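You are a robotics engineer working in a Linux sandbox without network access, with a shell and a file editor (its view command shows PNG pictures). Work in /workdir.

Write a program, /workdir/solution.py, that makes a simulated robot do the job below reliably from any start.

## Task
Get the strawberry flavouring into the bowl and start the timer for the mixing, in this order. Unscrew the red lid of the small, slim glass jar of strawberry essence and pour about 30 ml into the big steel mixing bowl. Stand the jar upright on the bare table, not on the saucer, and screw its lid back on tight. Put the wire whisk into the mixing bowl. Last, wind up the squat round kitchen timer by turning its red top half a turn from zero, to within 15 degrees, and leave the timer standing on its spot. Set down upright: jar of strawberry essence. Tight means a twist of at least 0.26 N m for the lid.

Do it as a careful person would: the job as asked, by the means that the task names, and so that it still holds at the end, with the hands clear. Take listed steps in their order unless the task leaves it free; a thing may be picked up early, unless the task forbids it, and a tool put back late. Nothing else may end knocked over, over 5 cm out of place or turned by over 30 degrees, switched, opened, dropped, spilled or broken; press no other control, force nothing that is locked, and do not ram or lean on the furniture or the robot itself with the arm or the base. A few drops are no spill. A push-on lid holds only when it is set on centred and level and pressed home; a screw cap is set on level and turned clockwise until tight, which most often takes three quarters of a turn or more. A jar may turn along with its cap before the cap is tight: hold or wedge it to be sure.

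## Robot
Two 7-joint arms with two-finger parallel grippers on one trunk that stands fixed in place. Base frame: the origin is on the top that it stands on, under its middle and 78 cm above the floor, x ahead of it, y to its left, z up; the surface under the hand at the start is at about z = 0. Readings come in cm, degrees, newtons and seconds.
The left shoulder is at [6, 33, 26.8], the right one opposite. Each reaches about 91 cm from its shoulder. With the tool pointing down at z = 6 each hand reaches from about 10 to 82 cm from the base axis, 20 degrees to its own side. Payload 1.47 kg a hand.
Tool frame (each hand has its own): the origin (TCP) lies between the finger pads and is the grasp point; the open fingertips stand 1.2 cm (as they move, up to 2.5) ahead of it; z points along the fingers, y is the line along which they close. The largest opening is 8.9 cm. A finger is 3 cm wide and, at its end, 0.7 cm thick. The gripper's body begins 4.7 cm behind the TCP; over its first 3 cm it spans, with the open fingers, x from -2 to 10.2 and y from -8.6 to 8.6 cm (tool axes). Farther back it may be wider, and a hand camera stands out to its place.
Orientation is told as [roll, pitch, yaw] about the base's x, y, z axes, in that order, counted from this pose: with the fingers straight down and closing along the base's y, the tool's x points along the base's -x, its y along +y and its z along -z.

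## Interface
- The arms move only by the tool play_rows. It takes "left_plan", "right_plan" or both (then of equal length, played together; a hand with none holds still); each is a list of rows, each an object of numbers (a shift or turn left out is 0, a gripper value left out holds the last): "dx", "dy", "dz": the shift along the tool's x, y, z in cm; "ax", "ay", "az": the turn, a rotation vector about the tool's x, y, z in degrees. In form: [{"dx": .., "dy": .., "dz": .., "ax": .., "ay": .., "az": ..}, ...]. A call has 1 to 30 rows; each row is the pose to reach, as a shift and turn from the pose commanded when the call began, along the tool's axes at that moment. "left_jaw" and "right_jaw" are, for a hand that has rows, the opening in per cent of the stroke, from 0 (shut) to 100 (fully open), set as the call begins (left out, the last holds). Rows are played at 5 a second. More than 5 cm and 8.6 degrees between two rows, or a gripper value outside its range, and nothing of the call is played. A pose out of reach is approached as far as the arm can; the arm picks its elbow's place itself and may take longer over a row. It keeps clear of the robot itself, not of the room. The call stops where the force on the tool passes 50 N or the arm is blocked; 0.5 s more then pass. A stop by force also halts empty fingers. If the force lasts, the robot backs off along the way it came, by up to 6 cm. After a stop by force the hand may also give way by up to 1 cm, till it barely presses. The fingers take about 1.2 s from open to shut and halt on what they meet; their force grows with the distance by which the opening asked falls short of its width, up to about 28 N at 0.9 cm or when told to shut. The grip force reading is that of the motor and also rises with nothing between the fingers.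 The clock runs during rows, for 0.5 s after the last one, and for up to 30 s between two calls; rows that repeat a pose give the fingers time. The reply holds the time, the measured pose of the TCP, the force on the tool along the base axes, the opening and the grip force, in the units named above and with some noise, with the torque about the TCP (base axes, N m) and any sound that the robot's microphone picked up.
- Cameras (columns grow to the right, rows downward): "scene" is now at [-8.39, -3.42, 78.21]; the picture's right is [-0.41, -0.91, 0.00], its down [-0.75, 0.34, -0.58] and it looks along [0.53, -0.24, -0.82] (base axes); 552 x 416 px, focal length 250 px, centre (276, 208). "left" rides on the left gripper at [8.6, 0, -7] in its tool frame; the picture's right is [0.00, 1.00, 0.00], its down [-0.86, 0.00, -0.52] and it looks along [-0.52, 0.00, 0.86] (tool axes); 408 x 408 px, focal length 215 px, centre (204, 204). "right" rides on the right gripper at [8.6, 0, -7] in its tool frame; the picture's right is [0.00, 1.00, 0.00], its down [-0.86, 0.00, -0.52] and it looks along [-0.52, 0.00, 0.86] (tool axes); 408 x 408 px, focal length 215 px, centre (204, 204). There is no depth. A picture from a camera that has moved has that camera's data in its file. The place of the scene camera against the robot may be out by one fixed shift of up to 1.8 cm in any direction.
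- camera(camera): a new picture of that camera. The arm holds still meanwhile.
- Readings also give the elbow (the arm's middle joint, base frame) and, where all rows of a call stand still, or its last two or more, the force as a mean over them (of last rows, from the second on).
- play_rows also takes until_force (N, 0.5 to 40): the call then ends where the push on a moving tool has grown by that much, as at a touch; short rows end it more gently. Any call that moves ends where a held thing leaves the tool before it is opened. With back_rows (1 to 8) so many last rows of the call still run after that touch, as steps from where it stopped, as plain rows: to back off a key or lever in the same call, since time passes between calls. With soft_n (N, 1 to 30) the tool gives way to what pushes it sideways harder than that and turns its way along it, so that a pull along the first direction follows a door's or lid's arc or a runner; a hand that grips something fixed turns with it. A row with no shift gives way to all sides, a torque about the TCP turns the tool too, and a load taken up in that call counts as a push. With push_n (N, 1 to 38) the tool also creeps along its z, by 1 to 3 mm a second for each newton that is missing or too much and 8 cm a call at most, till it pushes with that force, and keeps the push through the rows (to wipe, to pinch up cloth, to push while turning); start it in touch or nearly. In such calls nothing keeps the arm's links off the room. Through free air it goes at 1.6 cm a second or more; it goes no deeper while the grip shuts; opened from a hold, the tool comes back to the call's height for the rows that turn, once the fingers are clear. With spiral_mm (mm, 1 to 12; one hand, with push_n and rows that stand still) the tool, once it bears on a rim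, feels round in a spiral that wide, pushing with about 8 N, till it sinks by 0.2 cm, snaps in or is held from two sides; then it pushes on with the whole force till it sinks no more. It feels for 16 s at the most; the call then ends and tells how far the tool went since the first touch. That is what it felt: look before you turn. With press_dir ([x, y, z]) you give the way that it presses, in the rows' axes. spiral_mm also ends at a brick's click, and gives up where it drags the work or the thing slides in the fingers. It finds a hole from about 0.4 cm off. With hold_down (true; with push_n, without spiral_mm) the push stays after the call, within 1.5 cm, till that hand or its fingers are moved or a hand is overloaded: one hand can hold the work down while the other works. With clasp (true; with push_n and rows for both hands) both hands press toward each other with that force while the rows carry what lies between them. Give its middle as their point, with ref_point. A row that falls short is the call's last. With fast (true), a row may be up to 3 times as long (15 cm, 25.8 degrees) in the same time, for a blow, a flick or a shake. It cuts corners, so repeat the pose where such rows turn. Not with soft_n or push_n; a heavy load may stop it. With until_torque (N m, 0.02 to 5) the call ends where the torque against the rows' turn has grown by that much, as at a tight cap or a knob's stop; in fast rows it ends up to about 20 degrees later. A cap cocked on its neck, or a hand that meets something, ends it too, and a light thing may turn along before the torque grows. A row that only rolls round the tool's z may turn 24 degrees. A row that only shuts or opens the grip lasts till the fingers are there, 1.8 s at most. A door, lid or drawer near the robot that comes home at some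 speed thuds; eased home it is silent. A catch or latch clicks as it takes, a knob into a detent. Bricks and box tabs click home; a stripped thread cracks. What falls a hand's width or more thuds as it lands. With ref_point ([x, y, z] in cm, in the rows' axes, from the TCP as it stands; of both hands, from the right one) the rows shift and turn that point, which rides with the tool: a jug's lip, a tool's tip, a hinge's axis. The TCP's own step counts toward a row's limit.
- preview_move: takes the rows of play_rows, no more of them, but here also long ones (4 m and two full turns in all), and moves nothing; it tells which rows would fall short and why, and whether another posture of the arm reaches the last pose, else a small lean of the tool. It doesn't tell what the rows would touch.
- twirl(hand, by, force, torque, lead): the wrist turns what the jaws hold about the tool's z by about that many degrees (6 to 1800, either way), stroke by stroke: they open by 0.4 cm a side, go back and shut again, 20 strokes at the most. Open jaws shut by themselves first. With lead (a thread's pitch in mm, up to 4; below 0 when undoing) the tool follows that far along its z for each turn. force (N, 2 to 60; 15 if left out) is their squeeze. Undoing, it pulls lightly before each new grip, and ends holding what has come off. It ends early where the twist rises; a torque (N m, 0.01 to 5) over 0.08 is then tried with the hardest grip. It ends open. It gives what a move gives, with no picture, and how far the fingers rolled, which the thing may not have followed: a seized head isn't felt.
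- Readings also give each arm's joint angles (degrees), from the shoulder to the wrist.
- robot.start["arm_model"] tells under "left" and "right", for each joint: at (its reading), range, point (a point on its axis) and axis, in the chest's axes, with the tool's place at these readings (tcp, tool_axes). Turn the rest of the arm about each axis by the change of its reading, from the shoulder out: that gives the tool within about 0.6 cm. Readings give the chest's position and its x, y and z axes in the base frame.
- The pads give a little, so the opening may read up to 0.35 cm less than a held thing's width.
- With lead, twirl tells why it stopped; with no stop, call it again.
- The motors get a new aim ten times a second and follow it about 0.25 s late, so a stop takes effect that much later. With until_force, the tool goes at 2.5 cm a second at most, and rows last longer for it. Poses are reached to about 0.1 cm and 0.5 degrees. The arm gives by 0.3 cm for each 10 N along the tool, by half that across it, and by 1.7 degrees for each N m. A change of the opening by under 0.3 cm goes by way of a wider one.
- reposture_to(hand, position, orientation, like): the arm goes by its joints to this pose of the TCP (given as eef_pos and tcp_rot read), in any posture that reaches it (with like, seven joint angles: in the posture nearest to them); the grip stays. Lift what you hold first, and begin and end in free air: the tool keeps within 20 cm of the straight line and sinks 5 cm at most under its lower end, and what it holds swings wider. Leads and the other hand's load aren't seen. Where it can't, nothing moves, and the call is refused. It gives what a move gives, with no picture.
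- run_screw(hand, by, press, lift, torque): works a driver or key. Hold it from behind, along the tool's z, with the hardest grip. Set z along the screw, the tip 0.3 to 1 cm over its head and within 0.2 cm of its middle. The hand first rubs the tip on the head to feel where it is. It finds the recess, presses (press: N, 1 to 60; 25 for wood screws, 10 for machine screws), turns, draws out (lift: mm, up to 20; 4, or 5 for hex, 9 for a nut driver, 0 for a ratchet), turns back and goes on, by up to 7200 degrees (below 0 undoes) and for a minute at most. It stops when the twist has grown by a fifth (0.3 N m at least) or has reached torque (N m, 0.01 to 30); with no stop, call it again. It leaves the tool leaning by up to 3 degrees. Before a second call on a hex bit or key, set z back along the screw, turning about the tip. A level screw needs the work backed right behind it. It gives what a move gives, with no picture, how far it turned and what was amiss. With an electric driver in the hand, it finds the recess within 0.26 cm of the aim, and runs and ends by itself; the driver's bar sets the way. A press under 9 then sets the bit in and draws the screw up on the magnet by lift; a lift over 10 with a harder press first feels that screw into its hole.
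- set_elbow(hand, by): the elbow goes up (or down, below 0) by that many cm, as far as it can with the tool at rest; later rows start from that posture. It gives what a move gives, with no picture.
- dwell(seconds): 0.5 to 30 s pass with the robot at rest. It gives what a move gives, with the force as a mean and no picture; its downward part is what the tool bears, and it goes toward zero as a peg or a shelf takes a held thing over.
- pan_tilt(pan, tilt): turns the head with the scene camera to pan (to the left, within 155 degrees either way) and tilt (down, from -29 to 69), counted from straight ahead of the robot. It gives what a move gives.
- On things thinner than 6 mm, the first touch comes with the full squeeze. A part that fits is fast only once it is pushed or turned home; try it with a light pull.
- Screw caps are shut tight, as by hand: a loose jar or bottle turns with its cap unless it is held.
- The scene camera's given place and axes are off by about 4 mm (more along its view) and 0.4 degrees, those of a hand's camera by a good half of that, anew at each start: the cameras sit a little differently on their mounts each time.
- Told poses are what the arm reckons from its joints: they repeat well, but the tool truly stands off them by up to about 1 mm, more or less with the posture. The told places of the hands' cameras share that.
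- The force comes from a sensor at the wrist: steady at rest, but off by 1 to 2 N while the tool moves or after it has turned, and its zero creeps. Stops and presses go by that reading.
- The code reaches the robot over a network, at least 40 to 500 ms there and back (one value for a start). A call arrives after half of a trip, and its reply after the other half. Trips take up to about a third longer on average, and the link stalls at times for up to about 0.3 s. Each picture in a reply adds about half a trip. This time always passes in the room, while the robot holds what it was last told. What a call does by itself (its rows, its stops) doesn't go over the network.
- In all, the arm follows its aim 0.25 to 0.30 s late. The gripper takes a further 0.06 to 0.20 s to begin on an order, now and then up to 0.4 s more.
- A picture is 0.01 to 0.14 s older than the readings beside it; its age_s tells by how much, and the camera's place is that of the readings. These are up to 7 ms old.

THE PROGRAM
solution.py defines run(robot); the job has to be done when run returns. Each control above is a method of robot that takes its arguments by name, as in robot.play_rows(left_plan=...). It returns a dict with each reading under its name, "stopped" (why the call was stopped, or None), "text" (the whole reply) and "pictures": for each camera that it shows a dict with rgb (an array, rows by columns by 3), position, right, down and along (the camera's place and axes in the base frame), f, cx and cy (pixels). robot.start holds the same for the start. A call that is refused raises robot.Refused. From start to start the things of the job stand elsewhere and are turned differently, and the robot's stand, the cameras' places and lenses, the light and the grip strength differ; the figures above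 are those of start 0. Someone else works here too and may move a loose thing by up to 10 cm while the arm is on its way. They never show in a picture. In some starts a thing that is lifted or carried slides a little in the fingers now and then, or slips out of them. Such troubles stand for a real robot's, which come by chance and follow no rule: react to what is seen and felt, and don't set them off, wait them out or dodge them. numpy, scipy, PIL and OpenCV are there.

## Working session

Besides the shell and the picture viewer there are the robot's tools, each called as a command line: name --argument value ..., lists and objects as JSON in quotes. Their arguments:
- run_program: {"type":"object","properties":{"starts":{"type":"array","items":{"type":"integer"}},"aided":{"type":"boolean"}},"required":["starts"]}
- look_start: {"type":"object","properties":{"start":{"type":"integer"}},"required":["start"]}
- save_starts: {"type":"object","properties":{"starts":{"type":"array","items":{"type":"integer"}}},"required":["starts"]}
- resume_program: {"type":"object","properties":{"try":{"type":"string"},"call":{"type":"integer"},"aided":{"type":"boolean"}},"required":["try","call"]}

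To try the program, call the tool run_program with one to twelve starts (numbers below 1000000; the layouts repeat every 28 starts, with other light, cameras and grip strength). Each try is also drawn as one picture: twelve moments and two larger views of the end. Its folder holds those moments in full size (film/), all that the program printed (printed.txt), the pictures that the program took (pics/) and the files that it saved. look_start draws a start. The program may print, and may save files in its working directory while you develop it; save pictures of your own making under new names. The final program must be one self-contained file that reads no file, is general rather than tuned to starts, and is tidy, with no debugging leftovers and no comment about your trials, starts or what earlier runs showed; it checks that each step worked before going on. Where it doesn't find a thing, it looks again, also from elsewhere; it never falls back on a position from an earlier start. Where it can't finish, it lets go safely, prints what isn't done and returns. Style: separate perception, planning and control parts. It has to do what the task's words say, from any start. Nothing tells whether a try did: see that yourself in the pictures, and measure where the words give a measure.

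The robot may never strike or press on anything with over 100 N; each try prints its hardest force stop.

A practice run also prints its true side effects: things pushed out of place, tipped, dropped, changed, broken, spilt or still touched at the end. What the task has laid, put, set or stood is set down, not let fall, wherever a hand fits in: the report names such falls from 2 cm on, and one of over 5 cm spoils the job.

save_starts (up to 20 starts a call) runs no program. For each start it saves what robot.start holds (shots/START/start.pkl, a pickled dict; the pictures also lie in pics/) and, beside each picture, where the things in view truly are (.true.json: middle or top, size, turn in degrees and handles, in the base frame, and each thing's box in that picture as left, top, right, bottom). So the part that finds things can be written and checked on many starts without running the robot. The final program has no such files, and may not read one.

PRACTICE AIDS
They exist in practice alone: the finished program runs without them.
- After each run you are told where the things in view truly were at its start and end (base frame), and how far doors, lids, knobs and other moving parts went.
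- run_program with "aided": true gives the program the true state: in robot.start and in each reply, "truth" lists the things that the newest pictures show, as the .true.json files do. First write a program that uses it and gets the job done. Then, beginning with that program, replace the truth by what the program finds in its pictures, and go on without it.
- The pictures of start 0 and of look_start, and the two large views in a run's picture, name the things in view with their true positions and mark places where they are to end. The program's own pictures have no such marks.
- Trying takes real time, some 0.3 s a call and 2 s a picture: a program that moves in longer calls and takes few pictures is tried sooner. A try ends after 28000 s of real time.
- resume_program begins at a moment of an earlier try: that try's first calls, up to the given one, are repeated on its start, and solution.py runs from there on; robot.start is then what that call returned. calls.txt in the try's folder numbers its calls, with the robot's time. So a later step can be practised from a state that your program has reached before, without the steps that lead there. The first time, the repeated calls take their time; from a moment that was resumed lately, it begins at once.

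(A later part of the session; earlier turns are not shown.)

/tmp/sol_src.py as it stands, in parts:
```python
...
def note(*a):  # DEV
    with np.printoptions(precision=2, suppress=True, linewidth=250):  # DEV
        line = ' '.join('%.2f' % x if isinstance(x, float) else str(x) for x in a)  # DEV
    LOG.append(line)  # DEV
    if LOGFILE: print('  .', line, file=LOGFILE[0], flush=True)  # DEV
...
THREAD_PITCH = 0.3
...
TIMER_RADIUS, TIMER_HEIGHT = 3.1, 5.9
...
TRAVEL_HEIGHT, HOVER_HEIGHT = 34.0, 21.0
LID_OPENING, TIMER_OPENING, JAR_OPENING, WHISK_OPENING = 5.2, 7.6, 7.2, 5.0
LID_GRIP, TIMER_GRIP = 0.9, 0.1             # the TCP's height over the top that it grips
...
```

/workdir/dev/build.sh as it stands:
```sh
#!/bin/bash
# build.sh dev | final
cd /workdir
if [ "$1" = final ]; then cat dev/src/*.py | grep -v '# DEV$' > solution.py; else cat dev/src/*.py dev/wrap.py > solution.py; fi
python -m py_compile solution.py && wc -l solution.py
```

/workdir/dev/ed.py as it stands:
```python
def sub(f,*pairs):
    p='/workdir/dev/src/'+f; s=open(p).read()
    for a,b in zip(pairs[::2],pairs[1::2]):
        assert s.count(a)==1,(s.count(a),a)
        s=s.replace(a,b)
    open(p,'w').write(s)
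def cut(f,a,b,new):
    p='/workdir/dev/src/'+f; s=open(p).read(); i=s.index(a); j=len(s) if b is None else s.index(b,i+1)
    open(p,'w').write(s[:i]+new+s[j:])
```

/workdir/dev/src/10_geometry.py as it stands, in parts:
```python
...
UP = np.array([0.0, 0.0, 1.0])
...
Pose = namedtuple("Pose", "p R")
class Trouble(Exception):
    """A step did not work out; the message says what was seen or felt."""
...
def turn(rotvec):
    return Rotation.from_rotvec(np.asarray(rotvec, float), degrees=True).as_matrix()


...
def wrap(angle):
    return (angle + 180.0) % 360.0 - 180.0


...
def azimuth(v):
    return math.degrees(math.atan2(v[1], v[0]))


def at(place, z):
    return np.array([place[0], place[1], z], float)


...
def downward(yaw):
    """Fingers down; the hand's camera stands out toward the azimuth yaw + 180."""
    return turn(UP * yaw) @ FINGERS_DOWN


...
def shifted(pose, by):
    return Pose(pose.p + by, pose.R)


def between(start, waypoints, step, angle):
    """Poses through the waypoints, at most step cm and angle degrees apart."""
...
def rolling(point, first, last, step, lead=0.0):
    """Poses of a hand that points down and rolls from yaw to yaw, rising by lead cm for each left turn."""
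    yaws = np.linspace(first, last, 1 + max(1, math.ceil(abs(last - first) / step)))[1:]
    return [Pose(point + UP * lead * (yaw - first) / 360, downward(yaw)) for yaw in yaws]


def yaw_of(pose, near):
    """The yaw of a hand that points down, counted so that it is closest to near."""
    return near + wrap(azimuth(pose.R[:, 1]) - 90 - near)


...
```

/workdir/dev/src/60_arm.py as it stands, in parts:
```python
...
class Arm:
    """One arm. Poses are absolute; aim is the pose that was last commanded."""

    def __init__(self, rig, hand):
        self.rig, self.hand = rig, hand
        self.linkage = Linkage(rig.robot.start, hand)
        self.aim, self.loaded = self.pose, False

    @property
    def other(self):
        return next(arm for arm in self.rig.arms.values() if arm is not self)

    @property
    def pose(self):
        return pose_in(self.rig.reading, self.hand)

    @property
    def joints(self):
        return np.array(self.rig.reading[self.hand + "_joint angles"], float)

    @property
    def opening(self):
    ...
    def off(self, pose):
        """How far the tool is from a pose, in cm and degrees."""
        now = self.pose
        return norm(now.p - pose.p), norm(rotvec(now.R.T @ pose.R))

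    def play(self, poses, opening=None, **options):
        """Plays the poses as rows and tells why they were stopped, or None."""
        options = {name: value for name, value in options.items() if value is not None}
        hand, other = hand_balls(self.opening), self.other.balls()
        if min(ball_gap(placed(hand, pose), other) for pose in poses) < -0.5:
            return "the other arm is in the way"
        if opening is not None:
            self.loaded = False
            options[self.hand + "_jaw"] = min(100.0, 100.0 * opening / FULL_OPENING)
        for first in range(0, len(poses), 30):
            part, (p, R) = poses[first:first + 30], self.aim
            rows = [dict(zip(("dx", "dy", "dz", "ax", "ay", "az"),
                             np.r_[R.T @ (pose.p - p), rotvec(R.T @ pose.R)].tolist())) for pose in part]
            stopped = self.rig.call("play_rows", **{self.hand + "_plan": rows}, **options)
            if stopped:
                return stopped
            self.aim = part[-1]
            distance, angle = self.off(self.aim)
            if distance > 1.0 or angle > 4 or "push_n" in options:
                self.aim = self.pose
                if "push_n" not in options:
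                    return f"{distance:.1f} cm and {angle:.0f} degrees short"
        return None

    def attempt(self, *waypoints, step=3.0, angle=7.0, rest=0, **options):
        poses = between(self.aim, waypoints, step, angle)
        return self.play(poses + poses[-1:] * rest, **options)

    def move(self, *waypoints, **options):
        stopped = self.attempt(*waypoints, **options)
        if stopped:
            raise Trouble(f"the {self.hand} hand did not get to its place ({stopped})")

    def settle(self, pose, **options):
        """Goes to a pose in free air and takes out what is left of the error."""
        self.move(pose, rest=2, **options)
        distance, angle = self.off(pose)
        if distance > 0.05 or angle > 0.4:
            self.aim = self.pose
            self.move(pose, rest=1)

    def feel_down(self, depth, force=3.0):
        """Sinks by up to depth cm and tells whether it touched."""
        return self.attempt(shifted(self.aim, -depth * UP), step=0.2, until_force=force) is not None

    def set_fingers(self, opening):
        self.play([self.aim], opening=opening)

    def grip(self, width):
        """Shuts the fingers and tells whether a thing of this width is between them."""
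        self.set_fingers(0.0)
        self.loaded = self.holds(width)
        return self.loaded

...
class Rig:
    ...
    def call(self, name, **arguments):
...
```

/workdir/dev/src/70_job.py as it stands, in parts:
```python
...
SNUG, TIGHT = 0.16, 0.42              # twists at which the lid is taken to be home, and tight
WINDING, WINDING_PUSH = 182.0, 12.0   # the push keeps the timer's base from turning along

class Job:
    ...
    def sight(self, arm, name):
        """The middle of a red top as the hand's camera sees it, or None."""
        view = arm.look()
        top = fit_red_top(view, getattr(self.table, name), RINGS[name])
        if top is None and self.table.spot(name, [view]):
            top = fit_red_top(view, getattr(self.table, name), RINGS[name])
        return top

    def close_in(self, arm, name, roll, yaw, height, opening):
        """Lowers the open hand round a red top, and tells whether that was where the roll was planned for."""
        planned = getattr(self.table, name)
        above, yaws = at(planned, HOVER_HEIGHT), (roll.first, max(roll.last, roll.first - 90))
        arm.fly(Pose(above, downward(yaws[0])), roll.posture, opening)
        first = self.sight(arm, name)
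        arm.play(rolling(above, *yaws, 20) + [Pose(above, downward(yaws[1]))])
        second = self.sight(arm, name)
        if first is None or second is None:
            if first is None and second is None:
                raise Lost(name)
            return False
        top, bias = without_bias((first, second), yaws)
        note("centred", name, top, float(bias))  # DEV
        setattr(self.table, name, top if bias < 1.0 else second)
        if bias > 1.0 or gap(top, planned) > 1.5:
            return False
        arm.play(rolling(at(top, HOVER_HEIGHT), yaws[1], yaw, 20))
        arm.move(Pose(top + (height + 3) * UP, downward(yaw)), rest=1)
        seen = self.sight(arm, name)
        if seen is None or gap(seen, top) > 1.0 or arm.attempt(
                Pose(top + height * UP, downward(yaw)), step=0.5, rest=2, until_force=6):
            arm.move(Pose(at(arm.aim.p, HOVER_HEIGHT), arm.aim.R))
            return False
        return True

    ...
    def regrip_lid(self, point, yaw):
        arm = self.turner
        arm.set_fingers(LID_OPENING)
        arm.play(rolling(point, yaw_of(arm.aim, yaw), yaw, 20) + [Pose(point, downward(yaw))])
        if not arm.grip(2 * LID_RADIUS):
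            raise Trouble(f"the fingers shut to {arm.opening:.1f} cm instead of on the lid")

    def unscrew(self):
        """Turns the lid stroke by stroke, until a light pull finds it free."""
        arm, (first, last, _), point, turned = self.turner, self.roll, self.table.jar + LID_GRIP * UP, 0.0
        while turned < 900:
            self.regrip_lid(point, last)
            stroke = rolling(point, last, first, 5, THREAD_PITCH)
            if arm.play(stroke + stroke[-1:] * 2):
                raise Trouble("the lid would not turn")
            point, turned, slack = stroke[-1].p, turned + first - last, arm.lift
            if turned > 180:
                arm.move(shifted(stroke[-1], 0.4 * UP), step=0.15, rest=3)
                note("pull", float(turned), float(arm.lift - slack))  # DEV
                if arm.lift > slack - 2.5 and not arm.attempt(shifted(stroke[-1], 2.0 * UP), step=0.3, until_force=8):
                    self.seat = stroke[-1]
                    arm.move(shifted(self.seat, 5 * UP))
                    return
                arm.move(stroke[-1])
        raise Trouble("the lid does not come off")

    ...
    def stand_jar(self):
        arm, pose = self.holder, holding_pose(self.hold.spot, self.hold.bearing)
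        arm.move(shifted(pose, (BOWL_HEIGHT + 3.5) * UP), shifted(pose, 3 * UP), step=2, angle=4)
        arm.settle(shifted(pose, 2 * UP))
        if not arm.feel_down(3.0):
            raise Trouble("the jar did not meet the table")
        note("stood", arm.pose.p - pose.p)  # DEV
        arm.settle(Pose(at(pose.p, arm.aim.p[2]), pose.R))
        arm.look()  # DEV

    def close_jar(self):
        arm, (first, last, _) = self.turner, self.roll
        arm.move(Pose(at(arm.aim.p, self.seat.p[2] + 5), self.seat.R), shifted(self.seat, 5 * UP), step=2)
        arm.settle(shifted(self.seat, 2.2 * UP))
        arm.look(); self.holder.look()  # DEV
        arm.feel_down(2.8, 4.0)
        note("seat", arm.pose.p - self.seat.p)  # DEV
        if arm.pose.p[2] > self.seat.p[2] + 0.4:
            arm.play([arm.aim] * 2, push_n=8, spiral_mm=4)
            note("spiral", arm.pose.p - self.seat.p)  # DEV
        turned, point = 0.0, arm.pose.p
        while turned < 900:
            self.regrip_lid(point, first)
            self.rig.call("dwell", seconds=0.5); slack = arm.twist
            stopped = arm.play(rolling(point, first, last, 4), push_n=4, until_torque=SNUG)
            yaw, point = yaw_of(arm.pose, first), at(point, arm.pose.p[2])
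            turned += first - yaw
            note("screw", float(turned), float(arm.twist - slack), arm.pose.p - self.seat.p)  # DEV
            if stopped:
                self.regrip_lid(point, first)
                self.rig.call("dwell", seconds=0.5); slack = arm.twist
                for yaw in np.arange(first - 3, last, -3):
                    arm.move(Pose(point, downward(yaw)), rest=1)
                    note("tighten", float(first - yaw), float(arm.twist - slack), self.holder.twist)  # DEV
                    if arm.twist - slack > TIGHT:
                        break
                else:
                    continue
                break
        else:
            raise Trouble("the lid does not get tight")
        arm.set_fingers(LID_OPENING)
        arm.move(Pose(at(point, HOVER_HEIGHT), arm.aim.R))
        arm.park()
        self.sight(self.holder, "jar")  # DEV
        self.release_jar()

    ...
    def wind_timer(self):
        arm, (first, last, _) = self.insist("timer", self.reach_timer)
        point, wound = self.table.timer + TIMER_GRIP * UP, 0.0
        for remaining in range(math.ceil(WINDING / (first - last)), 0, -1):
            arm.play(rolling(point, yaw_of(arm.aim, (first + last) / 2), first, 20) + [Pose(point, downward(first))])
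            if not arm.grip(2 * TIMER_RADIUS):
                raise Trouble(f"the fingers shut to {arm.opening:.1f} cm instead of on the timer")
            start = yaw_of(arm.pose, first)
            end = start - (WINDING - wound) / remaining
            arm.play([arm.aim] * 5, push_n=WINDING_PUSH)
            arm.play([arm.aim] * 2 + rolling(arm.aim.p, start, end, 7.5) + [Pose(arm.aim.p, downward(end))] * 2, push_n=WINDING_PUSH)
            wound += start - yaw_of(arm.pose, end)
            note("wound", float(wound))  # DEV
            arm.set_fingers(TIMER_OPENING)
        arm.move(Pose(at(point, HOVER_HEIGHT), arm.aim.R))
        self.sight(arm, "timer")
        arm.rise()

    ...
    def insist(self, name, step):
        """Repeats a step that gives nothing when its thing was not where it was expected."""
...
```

```bash
cd /workdir; awk '/STEP wind/,0' runs/013_start58/log.txt | cut -c1-230; echo; awk '/STEP wind/,0' runs/013_start61/log.txt | cut -c1-230 | tail -22
```

```text
  . STEP wind the timer
  . roll [29.25 -8.25  6.  ] 185 229.25 3.99
169 306.0 play  R [47.18,-18.49,34.0] [-0.3,-22.3,-160.6] w8.89 g0.1 F[0.1,0.1,-0.3] M[-0.02,0.03,0.0] q[42,13,-27,82,5,108,-4]
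170 308.6 repo  R [29.23,-8.23,34.02] [-0.1,-0.1,-38.4] w8.89 g0.1 F[0.6,0.4,-0.1] M[-0.05,0.1,0.01] q[46,-27,0,124,0,83,-95]
    T lid [14.0, 2.0, 9.5] -55.0 0
    T lid [71.7, 38.0, 9.5] -85.0 0
171 310.1 play {'right_jaw': 85.59} R [29.28,-8.21,21.02] [0.1,0.0,-37.9] w7.6 g0.1 F[0.5,0.1,0.1] M[-0.02,0.08,0.01] q[46,-24,0,144,0,61,-96]
    T lid [14.0, 2.0, 9.5] -55.0 0
    T lid [71.7, 38.0, 9.5] -85.0 0
172 pic right
    T lid [14.0, 2.0, 9.5] -55.0 0
    T lid [71.7, 38.0, 9.5] -85.0 0
  . fit top [29.17 -8.51  5.9 ] -0.06 0.01 43
173 312.1 play  R [29.26,-8.21,20.96] [-0.1,0.0,-128.1] w7.6 g0.1 F[0.2,-0.1,0.1] M[0.01,0.04,0.0] q[30,-25,15,144,7,61,-11]
    T lid [14.0, 2.0, 9.5] -55.0 0
    T lid [71.7, 38.0, 9.5] -85.0 0
174 pic right
    T lid [14.0, 2.0, 9.5] -55.0 0
    T lid [71.7, 38.0, 9.5] -85.0 0
  . fit top [28.73 -8.14  5.9 ] -0.06 0.00 43
  . centred timer [29.13 -8.1   5.9 ] 0.41
175 313.9 play  R [29.14,-8.09,20.99] [0.1,0.0,-37.8] w7.6 g0.0 F[0.6,0.1,-0.3] M[-0.02,0.09,0.0] q[46,-24,1,144,0,61,-96]
    T lid [14.0, 2.0, 9.5] -55.0 0
    T lid [71.7, 38.0, 9.5] -85.0 0
176 315.5 play  R [29.12,-8.08,9.0] [0.0,0.0,-38.0] w7.6 g0.1 F[0.1,0.2,0.1] M[-0.03,0.02,0.0] q[46,-11,1,154,0,37,-95]
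    T lid [14.0, 2.0, 9.5] -55.0 0
    T lid [71.7, 38.0, 9.5] -85.0 0
177 pic right
    T lid [14.0, 2.0, 9.5] -55.0 0
    T lid [71.7, 38.0, 9.5] -85.0 0
  . fit top [29.24 -8.54  5.9 ] -0.03 0.01 43
178 317.9 play {'until_force': 6} R [29.16,-8.06,6.01] [0.1,0.0,-38.0] w7.6 g0.0 F[-0.12,0.15,0.04] M[-0.02,-0.03,0.0] q[46,-5,2,155,0,30,-95]
    T lid [14.0, 2.0, 9.5] -55.0 0
    T lid [71.7, 38.0, 9.5] -85.0 0
179 318.9 play  R [29.16,-8.05,6.02] [0.1,0.0,-38.0] w7.6 g0.0 F[-0.15,0.14,0.07] M[-0.02,-0.03,0.0] q[46,-5,2,155,0,30,-95]
    T lid [14.0, 2.0, 9.5] -55.0 0
    T lid [71.7, 38.0, 9.5] -85.0 0
180 320.8 play {'right_jaw': 0.0} R [29.17,-8.05,6.04] [0.0,0.0,-38.0] w6.19 g26.7 F[-0.18,0.07,0.24] M[-0.03,-0.03,0.0] q[46,-5,2,155,0,30,-95]
    T lid [14.0, 2.0, 9.5] -55.0 0
    T lid [71.7, 38.0, 9.5] -85.0 0
181 322.4 play {'push_n': 12.0} R [29.22,-8.0,6.03] [0.0,0.0,-38.0] w6.19 g26.9 F[-3.18,-2.89,11.9] M[-0.12,0.1,0.0] q[46,-5,2,155,0,30,-95]
    T lid [14.0, 2.0, 9.5] -55.0 0
    T lid [71.7, 38.0, 9.5] -85.0 0
182 328.8 play {'push_n': 12.0} R [29.33,-7.82,6.05] [-0.2,0.1,139.9] w6.19 g27.5 F[-0.2,0.16,12.03] M[-0.25,0.15,0.0] q[33,-5,14,155,2,30,86]
    T dial [29.4, -7.9, 4.8] 178.0 None
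    T timer [29.4, -7.9, 1.7] 116.0 0
    T lid [14.0, 2.0, 9.5] -55.0 0
    T lid [71.7, 38.0, 9.5] -85.0 0
  . wound 182.10
183 330.4 play {'right_jaw': 85.59} R [29.35,-7.78,6.04] [0.0,0.1,139.9] w7.6 g0.1 F[-0.79,-0.12,0.11] M[-0.01,-0.13,-0.02] q[33,-5,14,154,2,30,86]
    T dial [29.4, -7.9, 4.8] 177.7 None
    T lid [14.0, 2.0, 9.5] -55.0 0
    T lid [71.7, 38.0, 9.5] -85.0 0
184 332.0 play  R [28.98,-8.44,20.39] [-0.1,0.1,139.8] w7.6 g0.1 F[-0.6,-0.2,0.1] M[0.01,-0.08,-0.02] q[34,-25,12,145,6,60,82]
    T dial [29.4, -7.9, 4.8] 177.6 None
    T lid [14.0, 2.0, 9.5] -55.0 0
    T lid [71.7, 38.0, 9.5] -85.0 0
185 pic right
    T lid [14.0, 2.0, 9.5] -55.0 0
    T lid [71.7, 38.0, 9.5] -85.0 0
  . fit top [29.38 -7.54  5.9 ] -0.07 0.01 43
186 333.8 play  R [29.02,-8.39,33.43] [-0.1,0.1,139.8] w7.6 g0.0 F[-0.7,0.0,-0.4] M[-0.01,-0.11,-0.02] q[34,-28,10,126,5,82,82]
    T dial [29.4, -7.9, 4.8] 177.4 None
    T lid [14.0, 2.0, 9.5] -55.0 0
    T lid [71.7, 38.0, 9.5] -85.0 0

    T dial [41.1, -8.6, 4.8] 60.5 None
    T timer [41.1, -8.6, 1.7] -172.0 0
  . wound 60.60
176 335.5 play {'right_jaw': 85.59} R [41.02,-8.66,6.01] [0.0,-0.1,-51.2] w7.6 g0.1 F[0.09,0.01,0.01] M[0.0,0.0,-0.01] q[39,9,-4,138,1,34,-95]
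    T dial [41.1, -8.7, 4.8] 60.3 None
    T timer [41.1, -8.7, 1.7] -172.0 0
177 337.4 play  R [40.83,-8.87,5.41] [0.1,0.1,10.0] w7.6 g0.1 F[0.0,0.1,-0.2] M[-0.01,-0.01,-0.01] q[31,9,4,138,-1,32,-155]
    T dial [41.1, -8.7, 4.8] 60.1 None
178 339.2 play {'right_jaw': 0.0} R [40.84,-8.86,5.44] [0.2,0.1,9.6] w6.12 g27.2 F[0.12,0.04,0.28] M[0.0,-0.01,0.01] q[31,9,4,138,-1,32,-154]
    T dial [41.1, -8.8, 4.8] 60.2 None
    T timer [41.1, -8.8, 1.7] -172.0 0
179 340.8 play {'push_n': 12.0} R [40.95,-8.81,5.41] [0.2,0.0,9.6] w6.12 g27.3 F[-3.43,-1.85,11.59] M[-0.13,0.08,0.01] q[31,9,4,138,-1,32,-154]
    T dial [41.2, -8.7, 4.8] 59.7 None
    T timer [41.2, -8.7, 1.7] -173.0 0
180 344.1 play {'push_n': 12.0} R [41.06,-8.57,5.41] [0.2,-0.1,-50.7] w6.12 g27.2 F[-1.34,2.57,11.82] M[-0.03,0.06,0.0] q[37,10,-2,138,0,32,-95]
    T dial [41.3, -8.7, 4.8] 120.1 None
    T timer [41.3, -8.7, 1.7] -173.0 0
  . wound 120.90
181 345.8 play {'right_jaw': 85.59} R [41.07,-8.58,5.42] [0.2,-0.1,-50.7] w7.63 g0.1 F[0.07,0.36,0.06] M[-0.06,0.01,-0.01] q[37,10,-2,138,0,32,-95]
    T dial [41.2, -8.7, 4.8] 120.0 None
    T timer [41.2, -8.7, 1.7] -172.0 0
182 play_rows REFUSED row 1 steps farther than a row can; nothing moved
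```

```bash
cd /workdir/dev && cat > /tmp/e1.py <<'EOF'
import sys; sys.path.insert(0,'/workdir/dev')
from ed import sub, cut
sub('60_arm.py',
'''    @property
    def lift(self):
        """Upward force on the tool, as a mean where the call gives one."""
        reading = self.rig.reading
        return (reading.get(self.hand + "_mean force") or reading[self.hand + "_wrist_force"])[2]
''','''    @property
    def force(self):
        """The force on the tool, as a mean where the call gives one."""
        reading = self.rig.reading
        return np.array(reading.get(self.hand + "_mean force") or reading[self.hand + "_wrist_force"], float)
''',
'''            if distance > 1.0 or angle > 4 or "push_n" in options:
                self.aim = self.pose
                if "push_n" not in options:
                    return f"{distance:.1f} cm and {angle:.0f} degrees short"
''','''            if distance > 1.2 or angle > 4:
                self.aim = self.pose
                return f"{distance:.1f} cm and {angle:.0f} degrees short"
''',
'''        poses = between(self.aim, waypoints, step, angle)
        return self.play(poses + poses[-1:] * rest, **options)

    def move(self, *waypoints, **options):
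        stopped = self.attempt(*waypoints, **options)
        if stopped:
            raise Trouble(f"the {self.hand} hand did not get to its place ({stopped})")

    def settle(self, pose, **options):
        """Goes to a pose in free air and takes out what is left of the error."""
        self.move(pose, rest=2, **options)
        distance, angle = self.off(pose)
        if distance > 0.05 or angle > 0.4:
            self.aim = self.pose
            self.move(pose, rest=1)
''','''        poses = between(self.aim, waypoints, step, angle)
        return self.play(poses + poses[-1:] * rest, **options)

    def move(self, *waypoints, **options):
        stopped = self.attempt(*waypoints, **options)
        if stopped:
            raise Trouble(f"the {self.hand} hand did not get to its place ({stopped})")

    def swivel(self, roll, yaw, point):
        """Rolls the open hand to a yaw within the planned roll, and sets it at the point."""
        by = yaw - yaw_in(roll, self.aim)
        spins = np.linspace(0, by, 1 + math.ceil(abs(by) / 20))
        poses = [Pose(self.aim.p, self.aim.R @ turn(-spin * UP)) for spin in spins]
        stopped = self.play(poses[1:] + between(poses[-1], [Pose(point, downward(yaw))] * 2, 2, 7))
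        if stopped:
            raise Trouble(f"the {self.hand} hand could not roll ({stopped})")

    def press(self, force):
        """Bears down with this force on what the fingers hold, and gives way to the sides."""
        slack = self.force
        for _ in range(4):
            excess = self.force - slack - force * UP
            if norm(excess) > 1.5:
                self.move(shifted(self.aim, np.clip(excess * (0.025, 0.025, 0.04), -0.4, 0.4)), rest=2)
''')
sub('10_geometry.py',
'''def yaw_of(pose, near):
    """The yaw of a hand that points down, counted so that it is closest to near."""
    return near + wrap(azimuth(pose.R[:, 1]) - 90 - near)
''','''def yaw_in(roll, pose):
    """The yaw of a hand that points down, counted as in a planned roll."""
    middle = (roll.first + roll.last) / 2
    return middle + wrap(azimuth(pose.R[:, 1]) - 90 - middle)
''')
sub('70_job.py',
'''        arm.play(rolling(above, *yaws, 20) + [Pose(above, downward(yaws[1]))])
''','''        arm.swivel(roll, yaws[1], above)
''',
'''        arm.play(rolling(at(top, HOVER_HEIGHT), yaws[1], yaw, 20))
        arm.move(Pose(top + (height + 3) * UP, downward(yaw)), rest=1)
''','''        arm.swivel(roll, yaw, top + (height + 3) * UP)
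''',
'''        arm.play(rolling(point, yaw_of(arm.aim, yaw), yaw, 20) + [Pose(point, downward(yaw))])
''','''        arm.swivel(self.roll, yaw, point)
''',
'turned + first - last, arm.lift','turned + first - last, arm.force[2]',
'float(arm.lift - slack)','float(arm.force[2] - slack)',
'if arm.lift > slack','if arm.force[2] > slack',
'''        arm.settle(shifted(pose, 2 * UP))
''','',
'''        arm.settle(Pose(at(pose.p, arm.aim.p[2]), pose.R))
''','',
'shifted(pose, 3 * UP), step=2, angle=4)','shifted(pose, 2 * UP), step=2, angle=4, rest=2)',
'''        arm.settle(shifted(self.seat, 2.2 * UP))
''','''        arm.move(shifted(self.seat, 2.2 * UP), rest=2)
''',
'''            self.rig.call("dwell", seconds=0.5); slack = arm.twist
            stopped = arm.play(rolling(point, first, last, 4), push_n=4, until_torque=SNUG)
            yaw, point = yaw_of(arm.pose, first), at(point, arm.pose.p[2])
            turned += first - yaw
''','''            slack = arm.twist
            stopped = arm.play(rolling(point - 0.12 * UP, first, last, 4, THREAD_PITCH), until_torque=SNUG)
            stroke = first - yaw_in(self.roll, arm.pose)
            turned, point = turned + stroke, point - UP * THREAD_PITCH * stroke / 360
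''',
'''                self.rig.call("dwell", seconds=0.5); slack = arm.twist
                for yaw''','''                slack = arm.twist
                for yaw''',
'WINDING, WINDING_PUSH = 182.0','WINDING, WINDING_PUSH = 182.5')
cut('70_job.py','''        arm, (first, last, _) = self.insist("timer"''','''        arm.move(Pose(at(point, HOVER_HEIGHT), arm.aim.R))
        self.sight(arm, "timer")''','''        arm, roll = self.insist("timer", self.reach_timer)
        point, wound = self.table.timer + TIMER_GRIP * UP, 0.0
        for remaining in range(math.ceil(WINDING / (roll.first - roll.last)), 0, -1):
            arm.swivel(roll, roll.first, point)
            if not arm.grip(2 * TIMER_RADIUS):
                raise Trouble(f"the fingers shut to {arm.opening:.1f} cm instead of on the timer")
            start = yaw_in(roll, arm.pose)
            end = start - (WINDING - wound) / remaining
            arm.press(WINDING_PUSH)
            stroke = rolling(arm.aim.p, roll.first, end, 7.5)
            arm.play(stroke + stroke[-1:] * 2)
            arm.move(Pose(point, arm.aim.R))
            wound += start - yaw_in(roll, arm.pose)
            note("wound", float(wound))  # DEV
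            arm.set_fingers(TIMER_OPENING)
''')
EOF
python /tmp/e1.py && ./build.sh dev; grep -n "yaw_of\|settle\|\.lift" src/*.py
```

```text
1387 solution.py
```

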